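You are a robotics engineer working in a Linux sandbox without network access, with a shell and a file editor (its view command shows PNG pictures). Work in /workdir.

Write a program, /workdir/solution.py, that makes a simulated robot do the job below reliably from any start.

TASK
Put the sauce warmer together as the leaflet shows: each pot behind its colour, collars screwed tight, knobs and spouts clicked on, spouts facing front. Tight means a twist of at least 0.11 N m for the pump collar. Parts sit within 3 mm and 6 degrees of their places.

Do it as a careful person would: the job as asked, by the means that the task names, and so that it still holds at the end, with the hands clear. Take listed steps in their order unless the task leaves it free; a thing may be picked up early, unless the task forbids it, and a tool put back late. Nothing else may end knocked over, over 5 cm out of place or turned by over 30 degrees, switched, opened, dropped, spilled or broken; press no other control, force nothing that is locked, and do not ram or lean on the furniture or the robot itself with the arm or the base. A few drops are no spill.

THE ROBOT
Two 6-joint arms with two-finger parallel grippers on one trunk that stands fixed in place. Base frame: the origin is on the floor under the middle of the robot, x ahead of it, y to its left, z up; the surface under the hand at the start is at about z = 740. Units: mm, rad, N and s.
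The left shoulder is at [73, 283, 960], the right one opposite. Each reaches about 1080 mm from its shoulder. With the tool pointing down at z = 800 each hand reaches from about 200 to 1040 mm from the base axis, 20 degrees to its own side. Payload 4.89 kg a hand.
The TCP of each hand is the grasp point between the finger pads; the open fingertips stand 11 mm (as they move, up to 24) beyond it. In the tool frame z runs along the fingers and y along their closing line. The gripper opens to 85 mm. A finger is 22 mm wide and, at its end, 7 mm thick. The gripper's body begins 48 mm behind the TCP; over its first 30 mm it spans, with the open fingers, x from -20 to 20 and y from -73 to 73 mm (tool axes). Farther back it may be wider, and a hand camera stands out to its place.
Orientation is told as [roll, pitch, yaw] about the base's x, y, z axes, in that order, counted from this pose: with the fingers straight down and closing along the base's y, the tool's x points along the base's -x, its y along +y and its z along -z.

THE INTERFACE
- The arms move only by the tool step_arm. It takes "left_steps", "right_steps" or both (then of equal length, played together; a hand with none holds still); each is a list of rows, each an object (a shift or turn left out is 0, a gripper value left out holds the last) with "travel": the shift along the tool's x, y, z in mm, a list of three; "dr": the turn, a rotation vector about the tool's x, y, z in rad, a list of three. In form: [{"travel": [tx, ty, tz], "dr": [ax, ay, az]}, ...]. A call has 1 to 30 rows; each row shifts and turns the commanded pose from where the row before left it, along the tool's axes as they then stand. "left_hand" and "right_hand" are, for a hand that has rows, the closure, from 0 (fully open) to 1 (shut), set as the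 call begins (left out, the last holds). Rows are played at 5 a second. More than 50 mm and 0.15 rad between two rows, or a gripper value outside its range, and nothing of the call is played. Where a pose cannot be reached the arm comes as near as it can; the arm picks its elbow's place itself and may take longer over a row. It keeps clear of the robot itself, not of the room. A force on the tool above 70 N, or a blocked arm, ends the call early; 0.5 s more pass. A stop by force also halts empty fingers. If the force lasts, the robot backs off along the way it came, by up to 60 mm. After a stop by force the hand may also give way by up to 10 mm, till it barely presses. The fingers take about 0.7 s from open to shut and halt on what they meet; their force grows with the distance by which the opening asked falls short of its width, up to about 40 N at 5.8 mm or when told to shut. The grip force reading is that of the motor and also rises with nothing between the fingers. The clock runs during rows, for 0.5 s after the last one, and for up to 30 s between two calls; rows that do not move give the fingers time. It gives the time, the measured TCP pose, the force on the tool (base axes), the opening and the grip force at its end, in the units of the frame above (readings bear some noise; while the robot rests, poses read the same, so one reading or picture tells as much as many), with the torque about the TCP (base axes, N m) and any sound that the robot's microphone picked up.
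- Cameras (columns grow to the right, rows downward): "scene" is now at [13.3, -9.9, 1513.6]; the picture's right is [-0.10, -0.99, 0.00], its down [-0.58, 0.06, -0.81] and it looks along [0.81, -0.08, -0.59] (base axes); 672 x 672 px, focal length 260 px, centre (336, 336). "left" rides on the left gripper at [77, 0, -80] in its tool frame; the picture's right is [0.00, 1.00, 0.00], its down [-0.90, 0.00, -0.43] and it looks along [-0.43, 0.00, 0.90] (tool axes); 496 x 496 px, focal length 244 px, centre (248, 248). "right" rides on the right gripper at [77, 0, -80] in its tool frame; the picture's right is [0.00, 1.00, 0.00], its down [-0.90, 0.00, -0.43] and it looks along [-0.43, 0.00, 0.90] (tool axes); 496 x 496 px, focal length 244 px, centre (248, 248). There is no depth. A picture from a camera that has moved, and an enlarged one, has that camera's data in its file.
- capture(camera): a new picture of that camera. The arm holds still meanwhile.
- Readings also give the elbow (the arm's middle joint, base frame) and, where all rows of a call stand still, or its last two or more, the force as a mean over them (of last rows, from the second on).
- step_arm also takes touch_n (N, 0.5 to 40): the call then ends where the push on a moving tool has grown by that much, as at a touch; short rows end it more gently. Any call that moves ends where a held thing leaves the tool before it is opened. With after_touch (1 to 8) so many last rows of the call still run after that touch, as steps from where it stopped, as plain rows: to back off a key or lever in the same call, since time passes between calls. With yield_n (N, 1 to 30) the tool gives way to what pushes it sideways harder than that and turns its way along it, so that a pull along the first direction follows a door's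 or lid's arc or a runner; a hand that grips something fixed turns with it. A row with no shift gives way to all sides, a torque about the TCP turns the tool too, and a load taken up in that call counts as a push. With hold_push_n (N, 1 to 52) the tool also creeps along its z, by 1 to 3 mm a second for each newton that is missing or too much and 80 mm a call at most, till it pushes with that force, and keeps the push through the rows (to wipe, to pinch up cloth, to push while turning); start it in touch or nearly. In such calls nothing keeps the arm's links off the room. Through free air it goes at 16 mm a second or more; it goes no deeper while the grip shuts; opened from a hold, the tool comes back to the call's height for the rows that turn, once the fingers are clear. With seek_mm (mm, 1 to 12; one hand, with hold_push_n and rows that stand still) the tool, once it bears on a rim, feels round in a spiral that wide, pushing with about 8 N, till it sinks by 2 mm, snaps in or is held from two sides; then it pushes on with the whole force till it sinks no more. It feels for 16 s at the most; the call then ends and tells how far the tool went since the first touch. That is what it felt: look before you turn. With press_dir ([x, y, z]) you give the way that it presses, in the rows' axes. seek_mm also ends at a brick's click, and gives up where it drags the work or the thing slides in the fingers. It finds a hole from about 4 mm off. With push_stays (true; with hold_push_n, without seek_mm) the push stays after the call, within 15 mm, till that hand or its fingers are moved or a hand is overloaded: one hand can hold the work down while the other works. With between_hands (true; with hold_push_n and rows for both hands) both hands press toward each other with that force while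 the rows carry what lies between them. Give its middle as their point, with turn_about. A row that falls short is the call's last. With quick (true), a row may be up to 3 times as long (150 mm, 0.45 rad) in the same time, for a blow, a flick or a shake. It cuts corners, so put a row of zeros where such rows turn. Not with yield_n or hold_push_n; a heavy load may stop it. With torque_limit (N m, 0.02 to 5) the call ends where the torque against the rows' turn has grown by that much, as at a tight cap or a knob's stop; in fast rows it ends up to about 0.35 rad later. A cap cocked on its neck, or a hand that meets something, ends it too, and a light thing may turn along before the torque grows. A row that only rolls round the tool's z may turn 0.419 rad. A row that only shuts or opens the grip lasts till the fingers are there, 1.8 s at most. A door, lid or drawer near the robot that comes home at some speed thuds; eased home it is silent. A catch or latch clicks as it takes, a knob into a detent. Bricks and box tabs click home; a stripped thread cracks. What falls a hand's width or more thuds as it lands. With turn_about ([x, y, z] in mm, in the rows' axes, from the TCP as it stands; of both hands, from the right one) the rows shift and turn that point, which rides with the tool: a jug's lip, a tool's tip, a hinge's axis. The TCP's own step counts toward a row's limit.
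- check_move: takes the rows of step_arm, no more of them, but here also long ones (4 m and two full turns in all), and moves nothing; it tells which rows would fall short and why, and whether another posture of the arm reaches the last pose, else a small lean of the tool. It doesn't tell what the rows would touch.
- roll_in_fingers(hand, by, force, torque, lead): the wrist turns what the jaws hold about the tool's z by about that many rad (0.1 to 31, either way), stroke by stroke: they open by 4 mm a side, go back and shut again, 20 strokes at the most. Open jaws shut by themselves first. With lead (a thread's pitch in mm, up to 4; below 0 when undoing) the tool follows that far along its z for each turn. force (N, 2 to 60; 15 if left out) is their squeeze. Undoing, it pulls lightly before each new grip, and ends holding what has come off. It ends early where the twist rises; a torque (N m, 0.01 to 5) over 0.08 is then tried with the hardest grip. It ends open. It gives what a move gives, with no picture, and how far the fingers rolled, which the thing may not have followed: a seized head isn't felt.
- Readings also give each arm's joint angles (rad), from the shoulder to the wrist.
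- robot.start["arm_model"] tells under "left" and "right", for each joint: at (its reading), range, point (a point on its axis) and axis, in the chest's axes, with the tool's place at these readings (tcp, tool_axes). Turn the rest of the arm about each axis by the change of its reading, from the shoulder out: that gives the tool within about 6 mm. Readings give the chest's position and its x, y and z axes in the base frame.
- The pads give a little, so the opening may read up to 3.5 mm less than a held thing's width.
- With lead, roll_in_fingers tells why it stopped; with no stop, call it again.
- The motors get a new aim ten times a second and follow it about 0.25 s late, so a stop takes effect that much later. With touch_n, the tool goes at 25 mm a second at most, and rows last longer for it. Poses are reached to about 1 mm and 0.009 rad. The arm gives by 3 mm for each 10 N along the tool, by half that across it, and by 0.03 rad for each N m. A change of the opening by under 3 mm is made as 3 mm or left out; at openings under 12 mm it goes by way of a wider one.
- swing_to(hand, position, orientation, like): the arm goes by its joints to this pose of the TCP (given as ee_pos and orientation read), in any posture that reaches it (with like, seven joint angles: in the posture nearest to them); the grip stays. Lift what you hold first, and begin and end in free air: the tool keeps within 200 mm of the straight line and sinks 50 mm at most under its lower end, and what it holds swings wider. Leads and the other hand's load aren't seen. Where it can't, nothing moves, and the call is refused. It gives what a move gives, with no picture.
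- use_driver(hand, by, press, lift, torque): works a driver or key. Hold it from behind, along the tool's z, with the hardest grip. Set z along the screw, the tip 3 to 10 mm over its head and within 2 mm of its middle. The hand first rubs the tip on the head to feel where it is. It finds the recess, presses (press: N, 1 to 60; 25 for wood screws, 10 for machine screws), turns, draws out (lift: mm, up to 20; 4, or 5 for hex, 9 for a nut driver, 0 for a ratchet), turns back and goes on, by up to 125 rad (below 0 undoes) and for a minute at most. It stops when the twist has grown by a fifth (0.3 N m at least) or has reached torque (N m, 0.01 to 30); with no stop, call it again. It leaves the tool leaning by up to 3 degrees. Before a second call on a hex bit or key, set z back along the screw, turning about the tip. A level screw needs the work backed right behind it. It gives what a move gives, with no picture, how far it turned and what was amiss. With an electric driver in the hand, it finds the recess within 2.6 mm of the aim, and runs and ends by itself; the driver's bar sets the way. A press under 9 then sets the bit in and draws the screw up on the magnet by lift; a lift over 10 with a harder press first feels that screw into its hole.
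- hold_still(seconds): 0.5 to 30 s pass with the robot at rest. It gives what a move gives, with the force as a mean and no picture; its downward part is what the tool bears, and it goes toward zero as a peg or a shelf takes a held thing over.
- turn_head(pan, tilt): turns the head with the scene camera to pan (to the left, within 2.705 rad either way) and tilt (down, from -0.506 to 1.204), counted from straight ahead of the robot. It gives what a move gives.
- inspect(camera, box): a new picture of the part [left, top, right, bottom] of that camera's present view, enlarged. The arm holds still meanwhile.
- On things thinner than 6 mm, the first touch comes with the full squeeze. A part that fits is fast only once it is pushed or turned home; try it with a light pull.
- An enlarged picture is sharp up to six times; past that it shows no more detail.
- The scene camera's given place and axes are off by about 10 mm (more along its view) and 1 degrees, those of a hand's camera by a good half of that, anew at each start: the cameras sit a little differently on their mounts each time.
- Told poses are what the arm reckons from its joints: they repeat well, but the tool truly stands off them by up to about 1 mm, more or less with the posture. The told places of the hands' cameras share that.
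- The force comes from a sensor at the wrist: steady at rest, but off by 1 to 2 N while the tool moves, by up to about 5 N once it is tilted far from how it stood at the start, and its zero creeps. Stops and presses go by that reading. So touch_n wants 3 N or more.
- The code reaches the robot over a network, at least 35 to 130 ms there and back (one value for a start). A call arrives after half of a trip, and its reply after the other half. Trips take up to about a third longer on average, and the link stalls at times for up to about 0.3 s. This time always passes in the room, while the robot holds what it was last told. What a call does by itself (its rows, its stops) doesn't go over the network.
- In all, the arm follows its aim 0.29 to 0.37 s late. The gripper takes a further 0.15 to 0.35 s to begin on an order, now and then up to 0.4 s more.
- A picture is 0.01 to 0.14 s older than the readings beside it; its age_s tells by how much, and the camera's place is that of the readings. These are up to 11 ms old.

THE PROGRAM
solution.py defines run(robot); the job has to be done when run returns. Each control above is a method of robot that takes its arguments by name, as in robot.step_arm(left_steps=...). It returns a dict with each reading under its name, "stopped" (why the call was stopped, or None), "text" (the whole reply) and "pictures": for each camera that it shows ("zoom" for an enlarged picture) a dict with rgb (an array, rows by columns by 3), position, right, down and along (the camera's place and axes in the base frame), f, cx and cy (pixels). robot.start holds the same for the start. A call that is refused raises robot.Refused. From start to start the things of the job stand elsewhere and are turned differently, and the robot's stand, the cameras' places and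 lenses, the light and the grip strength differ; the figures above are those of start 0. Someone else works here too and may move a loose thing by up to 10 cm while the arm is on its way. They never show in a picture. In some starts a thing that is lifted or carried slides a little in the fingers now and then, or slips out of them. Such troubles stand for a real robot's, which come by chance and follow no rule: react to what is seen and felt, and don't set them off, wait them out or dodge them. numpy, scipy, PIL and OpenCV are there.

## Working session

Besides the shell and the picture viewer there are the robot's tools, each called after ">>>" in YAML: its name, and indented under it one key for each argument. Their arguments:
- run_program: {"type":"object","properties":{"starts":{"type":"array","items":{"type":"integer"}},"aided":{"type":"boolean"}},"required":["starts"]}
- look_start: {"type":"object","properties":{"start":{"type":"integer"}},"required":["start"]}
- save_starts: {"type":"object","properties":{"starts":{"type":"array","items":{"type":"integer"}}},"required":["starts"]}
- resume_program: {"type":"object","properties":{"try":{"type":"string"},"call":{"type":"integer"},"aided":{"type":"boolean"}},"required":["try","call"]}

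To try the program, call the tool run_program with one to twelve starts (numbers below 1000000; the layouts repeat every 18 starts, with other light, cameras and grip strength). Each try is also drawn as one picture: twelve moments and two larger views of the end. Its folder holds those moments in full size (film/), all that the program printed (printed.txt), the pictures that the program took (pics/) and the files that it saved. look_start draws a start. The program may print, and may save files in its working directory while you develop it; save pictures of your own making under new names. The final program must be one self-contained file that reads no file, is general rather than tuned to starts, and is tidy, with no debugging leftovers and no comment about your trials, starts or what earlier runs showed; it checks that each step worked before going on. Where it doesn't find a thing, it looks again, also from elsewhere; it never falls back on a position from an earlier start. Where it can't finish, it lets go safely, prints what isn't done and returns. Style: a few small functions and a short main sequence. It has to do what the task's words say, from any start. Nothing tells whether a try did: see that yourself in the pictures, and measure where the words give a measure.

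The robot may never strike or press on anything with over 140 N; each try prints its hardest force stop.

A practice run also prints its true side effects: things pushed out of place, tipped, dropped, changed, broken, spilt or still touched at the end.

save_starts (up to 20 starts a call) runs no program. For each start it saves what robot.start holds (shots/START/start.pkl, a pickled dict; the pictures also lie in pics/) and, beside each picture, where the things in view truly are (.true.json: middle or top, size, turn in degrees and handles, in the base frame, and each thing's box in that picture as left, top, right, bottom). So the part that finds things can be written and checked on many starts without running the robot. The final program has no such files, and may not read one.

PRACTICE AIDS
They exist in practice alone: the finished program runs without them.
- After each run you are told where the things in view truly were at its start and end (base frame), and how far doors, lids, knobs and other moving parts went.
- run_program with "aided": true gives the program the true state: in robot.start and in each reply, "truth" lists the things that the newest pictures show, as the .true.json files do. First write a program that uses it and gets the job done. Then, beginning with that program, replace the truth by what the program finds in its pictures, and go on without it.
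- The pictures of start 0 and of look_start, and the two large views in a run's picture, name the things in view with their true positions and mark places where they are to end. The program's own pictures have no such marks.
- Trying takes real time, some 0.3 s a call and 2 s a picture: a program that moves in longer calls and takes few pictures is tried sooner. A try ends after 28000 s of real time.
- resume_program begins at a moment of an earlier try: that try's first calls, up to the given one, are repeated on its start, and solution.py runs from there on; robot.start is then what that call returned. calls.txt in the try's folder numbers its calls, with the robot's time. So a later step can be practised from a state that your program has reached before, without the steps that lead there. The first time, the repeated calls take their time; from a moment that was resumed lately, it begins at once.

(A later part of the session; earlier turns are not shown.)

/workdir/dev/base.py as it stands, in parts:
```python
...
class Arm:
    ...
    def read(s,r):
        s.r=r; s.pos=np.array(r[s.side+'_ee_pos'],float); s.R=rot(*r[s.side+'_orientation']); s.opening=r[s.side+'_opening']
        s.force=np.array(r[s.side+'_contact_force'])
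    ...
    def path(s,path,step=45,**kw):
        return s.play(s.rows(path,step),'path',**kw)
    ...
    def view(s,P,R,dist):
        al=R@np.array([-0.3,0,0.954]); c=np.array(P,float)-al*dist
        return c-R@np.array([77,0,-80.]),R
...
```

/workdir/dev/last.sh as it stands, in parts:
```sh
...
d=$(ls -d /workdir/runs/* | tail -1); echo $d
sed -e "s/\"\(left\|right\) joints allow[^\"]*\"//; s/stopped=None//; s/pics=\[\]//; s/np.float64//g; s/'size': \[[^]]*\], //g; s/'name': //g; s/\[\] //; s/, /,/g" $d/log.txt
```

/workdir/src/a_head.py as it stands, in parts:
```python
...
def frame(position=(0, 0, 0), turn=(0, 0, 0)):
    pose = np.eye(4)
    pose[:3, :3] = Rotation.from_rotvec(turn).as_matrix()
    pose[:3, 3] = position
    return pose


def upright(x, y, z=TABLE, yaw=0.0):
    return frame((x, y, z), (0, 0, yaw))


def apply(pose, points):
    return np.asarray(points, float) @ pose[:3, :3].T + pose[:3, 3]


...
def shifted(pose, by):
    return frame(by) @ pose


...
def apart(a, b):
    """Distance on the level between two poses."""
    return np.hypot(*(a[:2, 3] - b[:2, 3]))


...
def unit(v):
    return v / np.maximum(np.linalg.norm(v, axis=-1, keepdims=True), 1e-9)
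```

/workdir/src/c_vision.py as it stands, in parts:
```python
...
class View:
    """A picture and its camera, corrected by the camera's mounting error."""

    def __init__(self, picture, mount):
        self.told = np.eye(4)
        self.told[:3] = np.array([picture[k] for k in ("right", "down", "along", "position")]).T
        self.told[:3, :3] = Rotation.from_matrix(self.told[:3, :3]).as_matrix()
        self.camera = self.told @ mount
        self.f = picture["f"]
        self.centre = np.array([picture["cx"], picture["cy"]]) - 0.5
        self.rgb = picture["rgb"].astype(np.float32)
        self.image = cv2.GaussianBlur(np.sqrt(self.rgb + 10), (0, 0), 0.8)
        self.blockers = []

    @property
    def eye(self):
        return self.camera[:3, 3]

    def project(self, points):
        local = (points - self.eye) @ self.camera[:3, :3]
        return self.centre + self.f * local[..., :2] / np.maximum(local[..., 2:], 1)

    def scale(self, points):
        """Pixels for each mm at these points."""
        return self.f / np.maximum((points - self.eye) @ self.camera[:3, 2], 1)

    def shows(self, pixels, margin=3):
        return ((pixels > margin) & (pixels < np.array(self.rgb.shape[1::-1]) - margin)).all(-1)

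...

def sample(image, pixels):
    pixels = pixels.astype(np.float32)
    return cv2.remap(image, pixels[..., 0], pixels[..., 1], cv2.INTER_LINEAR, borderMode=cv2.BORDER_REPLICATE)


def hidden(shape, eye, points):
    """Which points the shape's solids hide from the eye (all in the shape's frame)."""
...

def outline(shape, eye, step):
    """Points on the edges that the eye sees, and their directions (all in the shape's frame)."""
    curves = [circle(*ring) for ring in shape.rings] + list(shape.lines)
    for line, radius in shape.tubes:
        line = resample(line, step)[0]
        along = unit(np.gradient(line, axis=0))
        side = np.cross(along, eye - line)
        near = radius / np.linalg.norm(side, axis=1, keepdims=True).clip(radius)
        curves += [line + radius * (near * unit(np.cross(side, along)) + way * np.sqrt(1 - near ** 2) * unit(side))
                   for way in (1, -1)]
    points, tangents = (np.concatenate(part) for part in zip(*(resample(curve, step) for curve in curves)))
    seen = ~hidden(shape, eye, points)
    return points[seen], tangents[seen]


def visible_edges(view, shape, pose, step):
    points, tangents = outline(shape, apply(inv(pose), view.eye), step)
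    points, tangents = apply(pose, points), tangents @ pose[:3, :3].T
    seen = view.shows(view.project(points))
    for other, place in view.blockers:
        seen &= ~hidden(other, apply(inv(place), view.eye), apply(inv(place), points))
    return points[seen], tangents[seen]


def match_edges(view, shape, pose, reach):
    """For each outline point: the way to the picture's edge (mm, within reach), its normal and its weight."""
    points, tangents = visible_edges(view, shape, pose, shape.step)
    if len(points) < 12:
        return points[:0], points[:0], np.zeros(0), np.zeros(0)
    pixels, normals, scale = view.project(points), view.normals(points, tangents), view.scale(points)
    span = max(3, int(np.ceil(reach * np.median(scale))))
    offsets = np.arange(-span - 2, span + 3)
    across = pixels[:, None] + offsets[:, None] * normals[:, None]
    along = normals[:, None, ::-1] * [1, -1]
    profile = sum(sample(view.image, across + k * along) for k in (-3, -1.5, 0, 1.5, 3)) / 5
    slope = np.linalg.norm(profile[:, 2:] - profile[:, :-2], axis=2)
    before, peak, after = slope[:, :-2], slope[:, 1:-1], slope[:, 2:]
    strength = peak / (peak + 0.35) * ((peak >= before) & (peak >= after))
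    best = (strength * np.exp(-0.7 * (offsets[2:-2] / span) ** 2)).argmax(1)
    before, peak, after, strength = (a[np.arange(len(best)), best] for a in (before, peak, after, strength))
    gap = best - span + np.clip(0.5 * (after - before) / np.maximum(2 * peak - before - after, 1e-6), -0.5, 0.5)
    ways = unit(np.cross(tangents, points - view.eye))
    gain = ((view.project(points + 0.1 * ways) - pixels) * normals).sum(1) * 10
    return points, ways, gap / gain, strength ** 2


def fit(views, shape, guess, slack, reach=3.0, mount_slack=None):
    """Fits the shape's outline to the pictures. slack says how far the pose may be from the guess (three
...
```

```bash
cd /workdir && cat dev/e6.py; cut -c1-170 runs/008_start0/log.txt | sed -e 's/np.float64//g' -e "s/{'hold_push_n'.*}//" | grep -v grip | grep -A70 -m1 -i collar | head -60
```

```text
def run(robot):
    L,R=Arm(robot,'left'),Arm(robot,'right')
    L.read(robot.hold_still(seconds=0.5)); R.read(L.r)
    for A,P,W,t,D,per in [(L,[692,165],np.array([815,125.5,880]),0,4.8,0.14),(R,[644,38],np.array([807.5,9,880]),0.25,2.0,0.14)]:
        h=head(A.side,W)
        R0,R1=tilted(head(A.side,P),t),tilted(h+D/2,t)
        g=pick(A,[*P,747.5],R0,39,60,190)
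        g1=np.r_[W[:2],917+7+6]-tip(39)*R1[:,2]
        quiet(A,[(g1+10*Z,R1),(g1,R1)],30)
        b=T(robot,'plunger',W); c=T(robot,'collar',g1); A.go(A.pos+np.r_[b[:2]-c[:2],0],R1)
        down(A,60,step=3,touch_n=4); mom(A)
        g,Rm=A.pos.copy(),A.R.copy(); C=g+tip(39)*Rm[:,2]
        tot=0
        while tot<25:
            g,Rm=arc(A,g,Rm,C,-D,-3,-D/np.pi,'turn',per,torque_limit=0.09); tot+=D
            if A.r['stopped']: break
            HT(A,['collar','body'],W)
            A.play(relrows(g,Rm,[(g+3*Z,Rm)]),'up'); g=g+3*Z
            A.robot.step_arm(**{A.side+'_steps':[{}],A.side+'_hand':1-48/85})
            g,Rm=arc(A,g,Rm,C,D,0,0,'back',0.4 if t==0 else per)
            A.robot.step_arm(**{A.side+'_steps':[{}],A.side+'_hand':1})
        mom(A); HT(A,['collar','body','pot'],W)
        g,Rm=A.pos.copy(),A.R.copy()
        for push,n in [(8,4),(8,4),(14,4),(20,4)]:
            for k in range(n):
                g,Rm=arc(A,g,Rm,C,-0.08,-push if k==0 else 0,0,'fine'); mom(A)
            HT(A,['collar','body','pot'],W)
            A.play(relrows(g,Rm,[(g+push*Z,Rm)]),'up'); g=g+push*Z
        mom(A)
        A.grip(55); quiet(A,[(A.pos+70*Z,A.R),(PARK[A.side],rot())]); T(robot,'collar',W,130)
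  T collar [815.0, 125.0, 931.0] 48.0 0 [922.0, 939.0]
l go[815.4, 126.0, 952.0] [815.3, 125.2, 952.1] [-0.3, 0.0, 0.2] 38.5 m0.0 
l go[815.3, 125.2, 892.1] [815.4, 125.6, 903.8] [-0.3, -0.1, 1.3] 38.5 m0.0 stopped in row 18 (left hand): TOUCH
   hold [-0.2, 0.1, 0.4] [0.02, -0.09, 0.0] [0.002, 0.002, 2.028] [815.4, 125.6, 903.8]
l turn [815.8, 126.0, 902.2] [0.1, -0.4, 3.0] 38.5 m0.02 
  T collar [815.0, 125.0, 881.0] 133.0 0 [873.0, 889.0] {}
  T body [815.0, 125.0, 819.0] -93.0 0 [758.0, 880.0] {}
l up [815.7, 126.0, 902.2] [0.1, -0.1, -1.4] 38.5 m0.0 
l back [815.3, 125.6, 903.4] [-0.5, 0.1, -0.2] 48.5 m-0.02 
l turn [815.0, 125.7, 902.1] [1.7, -0.4, 2.1] 38.0 m0.01 
  T collar [815.0, 125.0, 879.0] -142.0 0 [871.0, 887.0] {}
  T body [815.0, 125.0, 819.0] -95.0 0 [758.0, 880.0] {}
l up [814.7, 125.7, 904.2] [-0.4, 0.1, -0.9] 38.0 m0.0 
l back [815.1, 125.8, 903.7] [-0.2, 0.1, 0.4] 48.0 m-0.01 
l turn [815.3, 125.6, 902.2] [-0.8, -0.1, 4.1] 38.0 m0.03 
  T collar [816.0, 126.0, 878.0] -58.0 0 [870.0, 886.0] {}
  T body [816.0, 126.0, 819.0] -98.0 0 [758.0, 880.0] {}
l up [815.5, 125.7, 903.2] [-0.6, 0.1, -0.8] 38.0 m0.0 
l back [814.9, 126.2, 903.3] [-0.1, 0.0, 0.2] 48.0 m-0.01 
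l turn [814.9, 125.4, 902.3] [-0.6, 0.0, 2.4] 38.5 m0.08 
  T collar [816.0, 126.0, 876.0] 29.0 0 [868.0, 884.0] {}
  T body [816.0, 126.0, 819.0] -125.0 0 [758.0, 880.0] {}
l up [815.2, 125.4, 903.3] [-0.2, 0.2, -1.1] 38.5 m-0.01 
l back [815.1, 125.5, 903.7] [-0.1, -0.1, 0.0] 48.5 m0.0 
l turn [814.6, 126.0, 904.1] [-0.4, 0.6, 1.1] 38.8 m-0.08 stopped in row 3 (left hand): the torque grew by the amount asked
   hold [-0.4, 0.4, 0.2] [-0.02, 0.01, -0.04] [-0.023, 0.002, 1.991] [814.7, 125.9, 904.1]
  T collar [815.0, 126.0, 876.0] 27.0 0 [868.0, 884.0] {}
  T body [815.0, 126.0, 819.0] -124.0 0 [758.0, 880.0] {}
  T pot [815.0, 126.0, 802.0] -14.0 0 [752.0, 852.0] {}
l fine [814.8, 125.9, 904.0] [-2.2, 1.3, 14.6] 38.8 m0.16 
   hold [-1.8, 1.1, 14.5] [-0.05, 0.14, 0.06] [-0.024, 0.003, 1.915] [814.9, 125.9, 904.0]
l fine [815.0, 125.9, 904.0] [-1.8, 1.2, 14.4] 38.8 m0.16 
   hold [-1.8, 1.0, 14.2] [0.01, 0.09, 0.07] [-0.026, 0.007, 1.835] [815.1, 125.9, 903.9]
l fine [815.6, 125.5, 904.0] [-1.3, 1.4, 14.4] 38.8 m0.21 
   hold [0.0, 0.9, 13.7] [-0.11, -0.06, 0.1] [-0.026, 0.002, 1.759] [815.6, 125.4, 904.0]
l fine [815.8, 125.3, 904.0] [-1.5, 1.2, 14.3] 38.8 m0.23 
   hold [-1.5, 1.3, 14.3] [-0.03, -0.03, 0.1] [-0.026, 0.003, 1.674] [815.8, 125.3, 904.0]
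  T collar [816.0, 125.0, 876.0] 9.0 0 [868.0, 884.0] {}
  T body [816.0, 125.0, 819.0] -131.0 0 [758.0, 880.0] {}
  T pot [816.0, 126.0, 802.0] -18.0 0 [752.0, 852.0] {}
l up [815.1, 125.4, 904.1] [0.8, 0.6, 0.1] 38.8 m-0.01 
l fine [815.5, 125.4, 904.0] [0.5, 1.3, 14.0] 38.8 m0.25 
   hold [0.2, 1.6, 14.4] [-0.06, -0.07, 0.1] [-0.028, 0.002, 1.597] [815.5, 125.4, 904.0]
l fine [815.5, 125.3, 904.0] [0.2, 1.0, 14.2] 38.8 m0.24 
   hold [0.2, 1.2, 14.1] [-0.03, -0.07, 0.1] [-0.028, 0.003, 1.519] [815.5, 125.3, 904.0]
l fine [815.5, 125.3, 904.0] [-0.1, 1.0, 14.5] 38.8 m0.22 
   hold [0.2, 0.9, 14.1] [-0.01, -0.04, 0.08] [-0.028, 0.004, 1.44] [815.5, 125.2, 904.0]
l fine [815.4, 125.2, 904.0] [-0.1, 1.2, 14.3] 38.8 m0.25 
   hold [0.2, 1.1, 14.2] [0.01, -0.09, 0.11] [-0.028, 0.003, 1.358] [815.4, 125.2, 904.0]
  T collar [816.0, 125.0, 876.0] -9.0 0 [868.0, 884.0] {}
  T body [816.0, 125.0, 819.0] -149.0 0 [758.0, 880.0] {}
  T pot [816.0, 126.0, 802.0] -30.0 0 [752.0, 852.0] {}
l up [814.7, 125.5, 904.1] [1.2, 0.5, 0.7] 38.8 m0.03 
l fine [815.9, 126.0, 903.8] [-3.2, 3.1, 24.5] 38.8 m0.38 
   hold [-3.0, 3.0, 24.4] [0.01, -0.26, 0.18] [-0.035, 0.001, 1.283] [815.9, 125.9, 903.8]
l fine [815.1, 126.6, 905.3] [-6.9, 5.7, 27.7] 34.8 m0.14 
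   hold [-6.9, 5.3, 27.6] [-0.18, -0.79, 0.11] [-0.056, -0.005, 1.196] [815.1, 126.4, 905.5]
l fine [813.7, 126.6, 906.8] [-13.7, 7.2, 32.4] 29.2 m-0.01 
   hold [-13.1, 6.7, 31.9] [-0.23, -0.43, 0.01] [-0.042, -0.002, 1.115] [813.8, 126.6, 907.0]
l fine [814.1, 126.7, 908.6] [-0.5, 0.7, 3.9] 9.5 m0.0 stops so far: 1, the hardest at 70 N; stopped in row 1 (left hand): the force on the tool passed its limit at 70 N 
```

```bash
cd /workdir && python3 - <<'E'
import pickle,sys,numpy as np,cv2
sys.path.insert(0,'dev'); from mont import mont
ims=[]
for s in range(18,27):
    D=pickle.load(open(f'runs/011_start{s}/data.pkl','rb'))
    ims.append(D['full']['rgb'][215:415,215:515,::-1].copy())
ims=[cv2.resize(i,None,fx=2.2,fy=2.2,interpolation=cv2.INTER_CUBIC) for i in ims]
cv2.imwrite('dev/m.png',np.vstack([np.hstack(ims[i:i+3]) for i in (0,3,6)]))
exec(open('/workdir/dev/geo.py').read().split("if __name__")[0])
M=frame([-1.36,-3.63,-.81],np.array([-2.21,-.89,7.15])/1000)
vs=[View(d['pic'],M) for d in D if d['name']=='leaflet']
def tri(us):
    A=np.zeros((3,3));b=np.zeros(3)
    for v,u in zip(vs,us):
        d=unit(v.camera[:3,:3]@np.r_[(495-np.array(u)-v.centre)/v.f,1]); Q=np.eye(3)-np.outer(d,d); A+=Q; b+=Q@v.eye
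    return np.linalg.solve(A,b)
print(tri([(41,102),(0,128)]),tri([(396,102),(305,101)]),tri([(446,345),(380,282)]))
E
```

```text
[1107.44  264.97 1012.78] [1108.86 -154.63 1004.04] [ 958.27 -144.93  740.24]
```

View /workdir/dev/m.png

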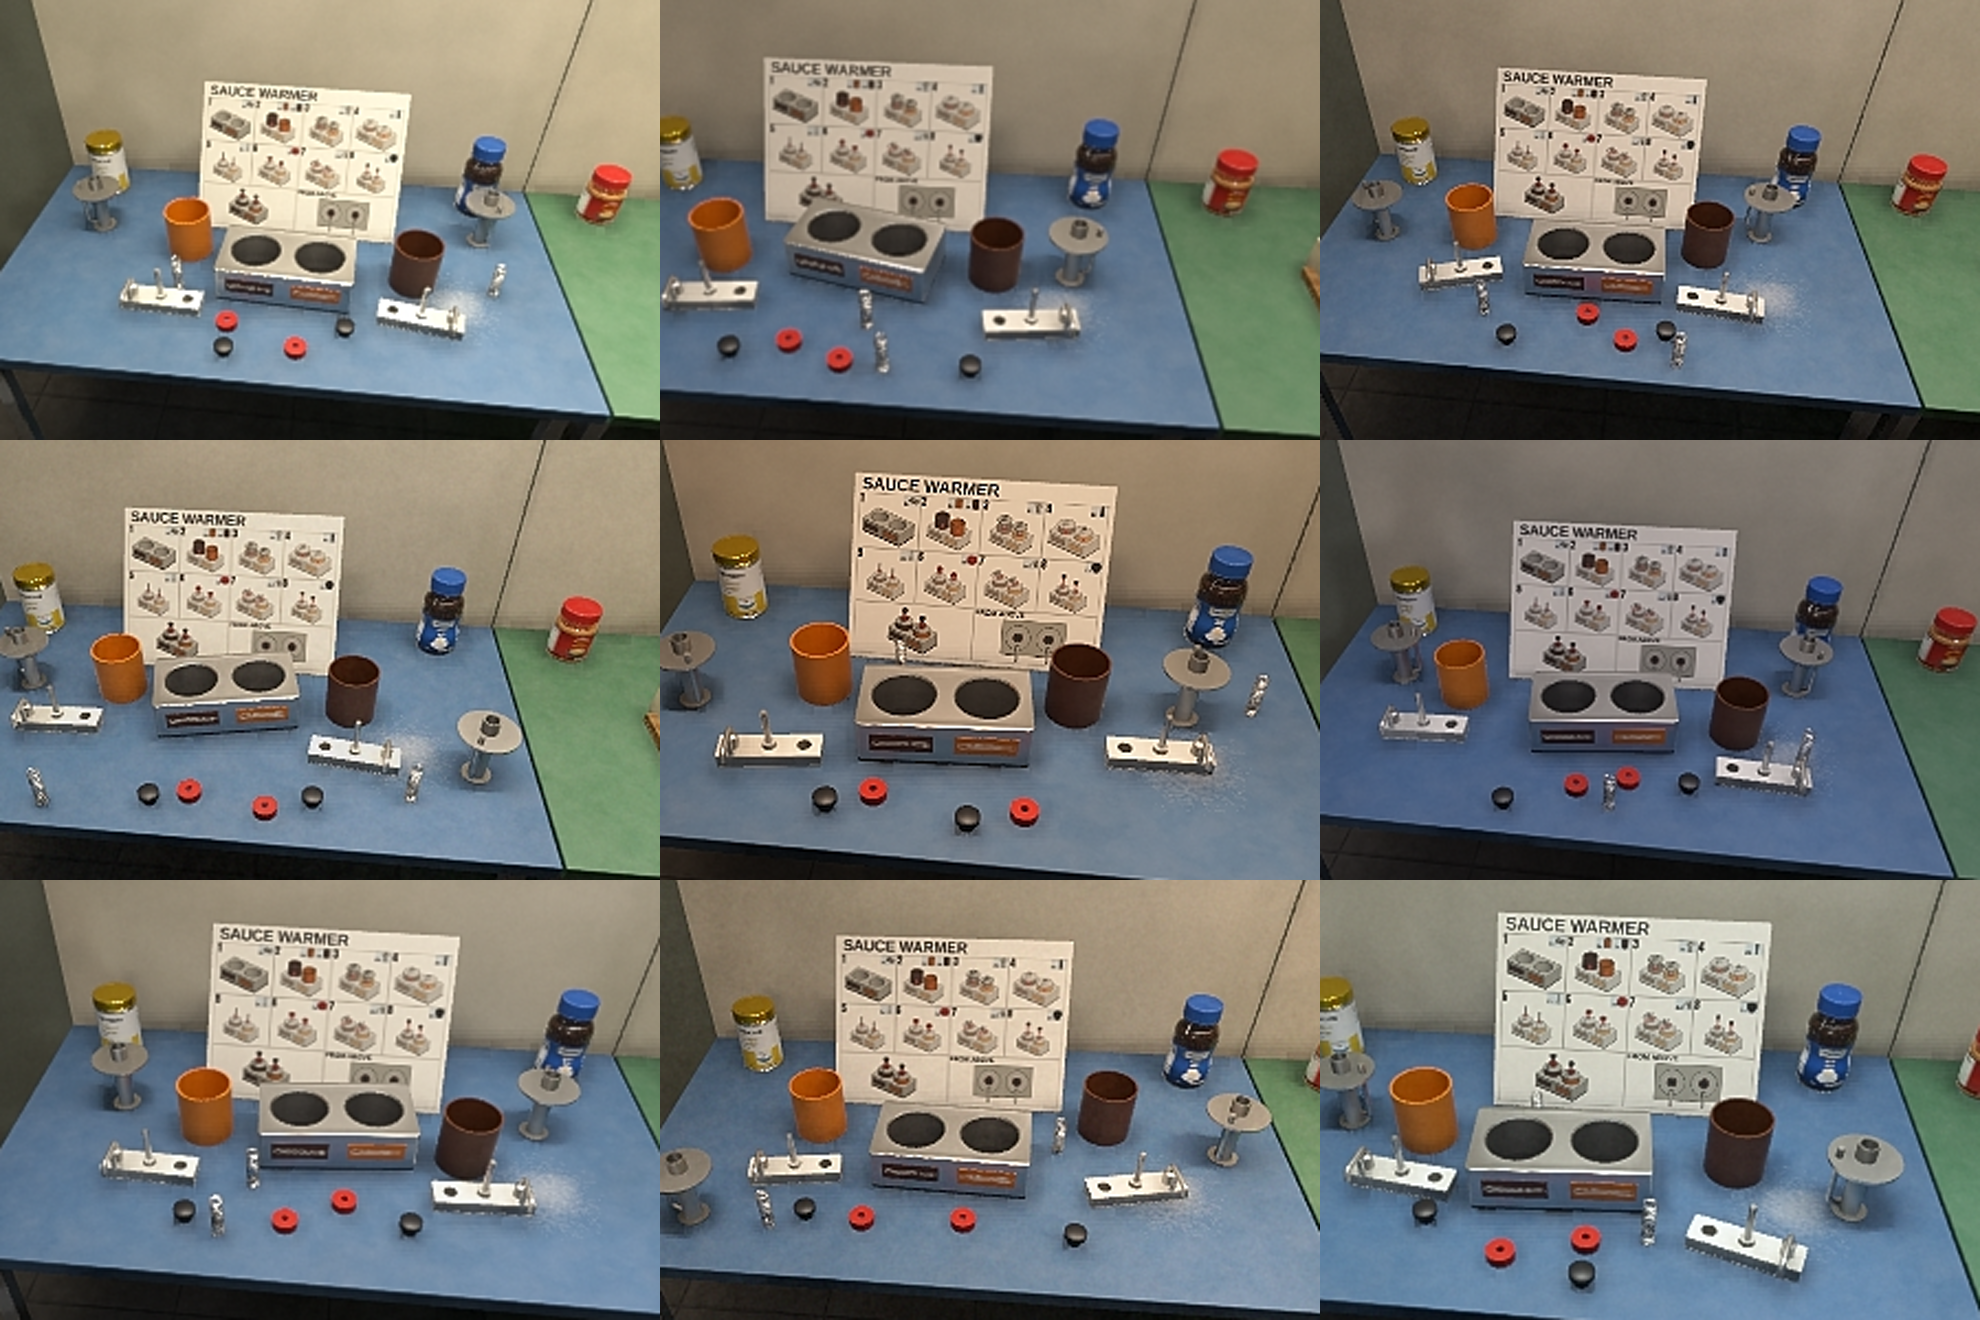

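```bash
cd /workdir && cat > src/b_shapes.py <<'E'


# ---------------------------------------------------------------- shapes (mm, foot at the origin, front toward -x)

@dataclass(eq=False)
class Shape:
    """Solids, which hide and obstruct, and the edges that show in a picture."""
    name: str
    middle: tuple = (0, 0, 0)
    step: float = 2.0                            # spacing of the points on its edges
    yaws: tuple = (0,)                           # turns under which it is looked for
    drums: list = field(default_factory=list)    # x, y, radius, low, high
    boxes: list = field(default_factory=list)    # low corner, high corner
    lines: list = field(default_factory=list)    # sharp edges
    tubes: list = field(default_factory=list)    # axis, radius
    grain: list = field(default_factory=list)    # edges that are only roughly in place

    def drum(self, radius, low, high, x=0.0, bevel=0.0):
        self.drums.append((x, 0, radius - bevel, low, high))
        self.tubes.append(([(x, 0, low), (x, 0, high - bevel)], radius))
        return self.edges(circle(radius, low, x), circle(radius - bevel, high, x))

    def edges(self, *lines):
        self.lines += lines
        return self


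def circle(radius, z, x=0.0, y=0.0, arc=(0, 2 * np.pi)):
    angles = np.linspace(*arc, 145)
    return np.c_[x + radius * np.cos(angles), y + radius * np.sin(angles), np.full(145, z)]


def panel(low, high):
    """The rectangle that spans y between two opposite corners."""
    return [low, (low[0], high[1], low[2]), high, (high[0], low[1], high[2]), low]


def resample(line, step):
    """Evenly spaced points on a line of points, and the line's direction at each."""
    line = np.asarray(line, float)
    legs = np.diff(line, axis=0)
    ends = np.r_[0, np.cumsum(np.linalg.norm(legs, axis=1))]
    count = max(2, int(ends[-1] / step))
    at = (np.arange(count) + 0.5) * ends[-1] / count
    leg = np.searchsorted(ends, at) - 1
    tangents = unit(legs[leg])
    return line[leg] + (at - ends[leg])[:, None] * tangents, tangents


WELLS, NIPPLE = (60.0, -60.0), -34.0
ASKEW = tuple(np.linspace(-0.5, 0.5, 21))
HOUSING = Shape("housing", (0, 0, 60), 3, ASKEW, boxes=[((-67, -124, 0), (67, 124, 76.7))]).edges(
    *(line for y in WELLS for line in (circle(48.15, 80, y=y), circle(46, 76.7, y=y, arc=(-1.3, 1.3)),
                                       panel((-68.7, y - 44.9, 30.2), (-68.7, y + 44.9, 61.3)))))
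POT = Shape("pot", (0, 0, 70), 3, drums=[(0, 0, 43, 0, 100)], tubes=[([(0, 0, 10), (0, 0, 100)], 44.9)]).edges(
    circle(44.9, 100), circle(41.55, 100), circle(42.5, 0))
BODY = Shape("pump body", (0, 0, 95), 2, tuple(np.arange(12) * np.pi / 6), drums=[(0, 0, 40, 86, 94)],
             tubes=[([(NIPPLE, 0, 20), (NIPPLE, 0, 86)], 4)]).edges(circle(11.3, 122))
BODY.drum(24, 0, 4).drum(14, 4, 86).drum(48, 94, 99).drum(14, 99, 122, bevel=1).drum(5, 99, 114, NIPPLE, 1.2)
SPRING = Shape("spring", (0, 0, 40), 2.5, grain=[circle(9.5, z) for z in range(7, 66, 6)]).drum(9.4, 0.8, 69.2)
SPRING.edges(circle(7.9, 69.2))
PLUNGER = Shape("plunger", (0, 0, 55), 1.5).drum(9.85, 0, 28).drum(5, 28, 85, bevel=1.2)
COLLAR = Shape("collar", (0, 0, 10), 1.5).drum(19.1, 0, 16).edges(circle(5.45, 16))
SPOUT = Shape("spout", (-15, 0, 25), 1.5, tuple(np.arange(24) * np.pi / 12),
              boxes=[((-52, -3, 33), (0, 3, 39))],
              tubes=[([(0, 0, 24), (0, 0, 28), (-2.5, 0, 33.7), (-8, 0, 36), (-46, 0, 36), (-52, 0, 33.5), (-55.5, 0, 25)], 4.4)]
              ).drum(8.95, 0, 20)
KNOB = Shape("knob", (0, 0, 16), 1.5, drums=[(0, 0, 11, 23, 25.3)]).drum(10.85, 0, 14).drum(17, 14, 23)
BLOCK = Shape("draining block", (0, 0, 24), 3, ASKEW, boxes=[((-22, -75, 0), (22, 75, 24))]).edges(
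    panel((-22.1, -75.1, 24), (22.1, 75.1, 24)), circle(10.75, 24), [(-22, -75, 1), (-22, 75, 1)])
LEAFLET = Shape("leaflet", (75, 0, 130), 8, ASKEW[7:14],
                boxes=[((15 * i, -210, 0), (200, 210, 26.5 * (i + 1))) for i in range(10)]).edges(
    panel((0, -210, 1), (149, 210, 264)))


@dataclass(eq=False)
class Thing:
    shape: Shape
    pose: np.ndarray
E
python3 - <<'E'
s=open('/workdir/src/c_vision.py').read()
s=s.replace('''    """A picture and its camera, corrected by the camera's mounting error."""

    def __init__(self, picture, mount):
        self.told = np.eye(4)
        self.told[:3] = np.array([picture[k] for k in ("right", "down", "along", "position")]).T
        self.told[:3, :3] = Rotation.from_matrix(self.told[:3, :3]).as_matrix()
        self.camera = self.told @ mount
''','''    """A picture, the pose of its camera, and the things that may hide others in it."""

    def __init__(self, picture, camera, blockers=()):
        self.camera, self.blockers = camera, list(blockers)
''').replace("        self.blockers = []\n","")
s=s.replace('''def outline(shape, eye, step):''','''def outline(shape, eye, step, extra=()):''').replace("curves = [circle(*ring) for ring in shape.rings] + list(shape.lines)","curves = shape.lines + list(extra)")
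s=s.replace('''    for other, place in view.blockers:
        seen &= ~hidden(other, apply(inv(place), view.eye), apply(inv(place), points))''','''    for other in view.blockers:
        seen &= ~hidden(other.shape, apply(inv(other.pose), view.eye), apply(inv(other.pose), points))''')
s=s.replace('''    along = normals[:, None, ::-1] * [1, -1]
    profile = sum(sample(view.image, across + k * along) for k in (-3, -1.5, 0, 1.5, 3)) / 5
''','''    along = normals[:, None, ::-1] * [1, -1] * max(3, 0.8 * shape.step * np.median(scale))
    profile = np.mean([sample(view.image, across + k * along) for k in np.linspace(-1, 1, 7)], 0)
''')
s=s.replace('''def sample(image''','''def told_camera(picture):
    axes = np.array([picture[key] for key in ("right", "down", "along")]).T
    return frame(picture["position"], Rotation.from_matrix(axes).as_rotvec())


def sample(image''')
s+='''

def edge_evidence(view, blur):
    """For eight directions: how surely an edge with that normal lies within blur pixels."""
    gx, gy = (cv2.Sobel(view.image, cv2.CV_32F, *order) / 4 for order in ((1, 0), (0, 1)))
    xx, yy, xy = (cv2.GaussianBlur((a * b).sum(2), (0, 0), 0.7) for a, b in ((gx, gx), (gy, gy), (gx, gy)))
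    power = xx + yy + 1e-6
    disc = cv2.getStructuringElement(cv2.MORPH_ELLIPSE, (2 * blur + 1,) * 2)
    agreement = [((xx - yy) * np.cos(a) + 2 * xy * np.sin(a)) / power for a in np.arange(8) * np.pi / 4]
    maps = np.array([cv2.dilate((power / (power + 0.3) * a.clip(0) ** 3).astype(np.float32), disc) for a in agreement])
    return maps - 0.4 * np.roll(maps, 4, axis=0)


def search(view, shape, centre, half, count=4):
    """The likeliest upright poses of the shape within half of centre, each with its score."""
    grid, patch = 1.3 * shape.step, 60
    evidence = edge_evidence(view, int(np.ceil(0.5 * grid * view.scale(centre))))
    shifts = np.array([(x, y, 0) for x, y in product(np.arange(-patch, patch, grid), repeat=2)], np.float32)
    steps = (np.arange(np.ceil(half / patch)) - (np.ceil(half / patch) - 1) / 2) * 2 * patch
    hits = []
    for dx, dy, yaw in product(steps, steps, shape.yaws):
        pose = upright(centre[0] + dx, centre[1] + dy, centre[2], yaw)
        points, tangents = outline(shape, apply(inv(pose), view.eye), 2.5 * shape.step, shape.grain)
        points = apply(pose, points)
        normals = view.normals(points, tangents @ pose[:3, :3].T)
        channel = np.round(np.arctan2(normals[:, 1], normals[:, 0]) * 8 / np.pi).astype(int) % 8
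        pixels = view.project(points + shifts[:, None])
        columns, rows = np.round(pixels).astype(int).clip(0, len(view.rgb) - 1).transpose(2, 0, 1)
        scores = (evidence[channel, rows, columns] * view.shows(pixels)).mean(1)
        hits += [(scores[i], shifted(pose, shifts[i])) for i in np.argsort(-scores)[:60:3]]
    return distinct(hits, 15)[:count]


def distinct(hits, distance):
    """The (score, pose) pairs from the best down, without those near a better one."""
    kept = []
    for score, pose in sorted(hits, key=lambda hit: -hit[0])[:300]:
        if all(apart(pose, other) > distance for _, other in kept):
            kept.append((score, pose))
    return kept
'''
open('/workdir/src/c_vision.py','w').write(s)
E
cat > dev/lib.py <<'E'
import sys,pickle,time,glob,json
exec(''.join(open(f).read() for f in sorted(glob.glob('/workdir/src/[a-z]_*.py'))))
sys.path.insert(0,'/workdir/dev'); from mont import mont
np.set_printoptions(precision=2,suppress=True,linewidth=200)
def draw(v,shape,pose,col=(0,255,0),im=None,k=1):
    if im is None: im=cv2.resize(v.rgb[...,::-1].astype('u1'),None,fx=k,fy=k,interpolation=cv2.INTER_CUBIC)
    P=visible_edges(v,shape,pose,shape.step)[0]
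    for u in v.project(P): cv2.circle(im,tuple(np.round((u+.5)*k-.5).astype(int)),1,col,-1)
    return im
E
cat > dev/t1.py <<'E'
exec(open('/workdir/dev/lib.py').read())
names={HOUSING:'housing',POT:'pot',BODY:'pump body',BLOCK:'plunger',COLLAR:'collar',KNOB:'knob',SPRING:'spring'}
for s in map(int,sys.argv[1:]):
    D=pickle.load(open(f'/workdir/runs/011_start{s}/data.pkl','rb'))
    vs=[(c,View(p,told_camera(p))) for c,p in D['tiles']]
    for shape,nm in names.items():
        t0=time.time(); tr=np.array(list({tuple(t['centre'][:2]) for t in D['truth'] if nm in t['name']}))
        hits=distinct([h for c,v in vs for h in search(v,shape,np.r_[c,740],170)],20)[:5]; out=[]
        for sc,p in hits:
            c,v=min(vs,key=lambda cv:np.abs(p[:2,3]-cv[0]).max()); p,q=fit([v],shape,p,[5,5,1,0,0,.2],3)
            out.append(f"{'*' if np.linalg.norm(tr-p[:2,3],axis=1).min()<35 else ' '}{sc:.2f}/{q:.2f}")
        print(s,f'{shape.name[:8]:8}',*out,f'{time.time()-t0:.1f}s')
E
python3 dev/t1.py 18 22 23
```

```text
18 housing  *0.93/0.68  0.55/0.50  0.53/0.44  0.41/0.37  0.39/0.34 21.3s
18 pot      *0.90/0.75 *0.90/0.97  0.67/0.45  0.62/0.47  0.51/0.34 1.9s
18 pump bod *0.79/0.85 *0.72/0.87  0.44/0.44  0.42/0.42  0.40/0.39 39.6s
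18 draining *0.81/0.94 *0.69/0.95  0.63/0.52  0.55/0.68  0.52/0.50 11.5s
18 collar   *0.91/1.00 *0.88/1.00  0.66/0.52  0.63/0.42  0.47/0.51 2.5s
18 knob     *0.90/0.98 *0.82/0.97  0.62/0.30  0.61/0.44  0.58/0.57 2.4s
18 spring   *0.69/0.93 *0.65/0.95  0.54/0.62 *0.45/0.81  0.42/0.50 1.9s
22 housing  *0.91/0.68  0.52/0.45  0.50/0.44  0.41/0.34  0.40/0.42 22.6s
22 pot      *0.90/0.76 *0.88/0.67  0.69/0.49  0.67/0.45  0.59/0.37 1.7s
22 pump bod *0.75/0.66 *0.71/0.75  0.36/0.32  0.34/0.21  0.34/0.48 36.9s
22 draining *0.84/0.83 *0.81/0.82  0.67/0.51  0.66/0.36  0.64/0.31 10.6s
22 collar   *0.92/0.99 *0.91/1.00  0.64/0.47  0.56/0.40  0.55/0.56 2.1s
22 knob     *0.83/0.97 *0.83/0.96  0.68/0.41  0.68/0.78  0.65/0.37 1.9s
22 spring   *0.70/0.85 *0.46/0.63  0.45/0.65 *0.45/0.49  0.43/0.54 1.4s
23 housing  *0.92/0.86  0.48/0.47  0.47/0.41  0.41/0.25  0.40/0.42 20.0s
23 pot      *0.90/0.95 *0.88/0.82  0.69/0.40  0.68/0.42  0.62/0.39 1.4s
23 pump bod *0.68/0.82 *0.67/0.85  0.38/0.34  0.38/0.40  0.37/0.25 35.7s
23 draining *0.80/0.95 *0.68/0.94  0.65/0.48  0.62/0.34  0.59/0.71 9.6s
23 collar   *0.91/0.98 *0.89/1.00  0.62/0.52  0.60/0.56  0.52/0.49 2.0s
23 knob     *0.88/0.99 *0.82/0.98  0.66/0.45  0.62/0.40  0.57/0.60 1.8s
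23 spring   *0.73/0.98 *0.55/0.82 *0.41/0.39  0.38/0.75  0.37/0.47 1.4s
```

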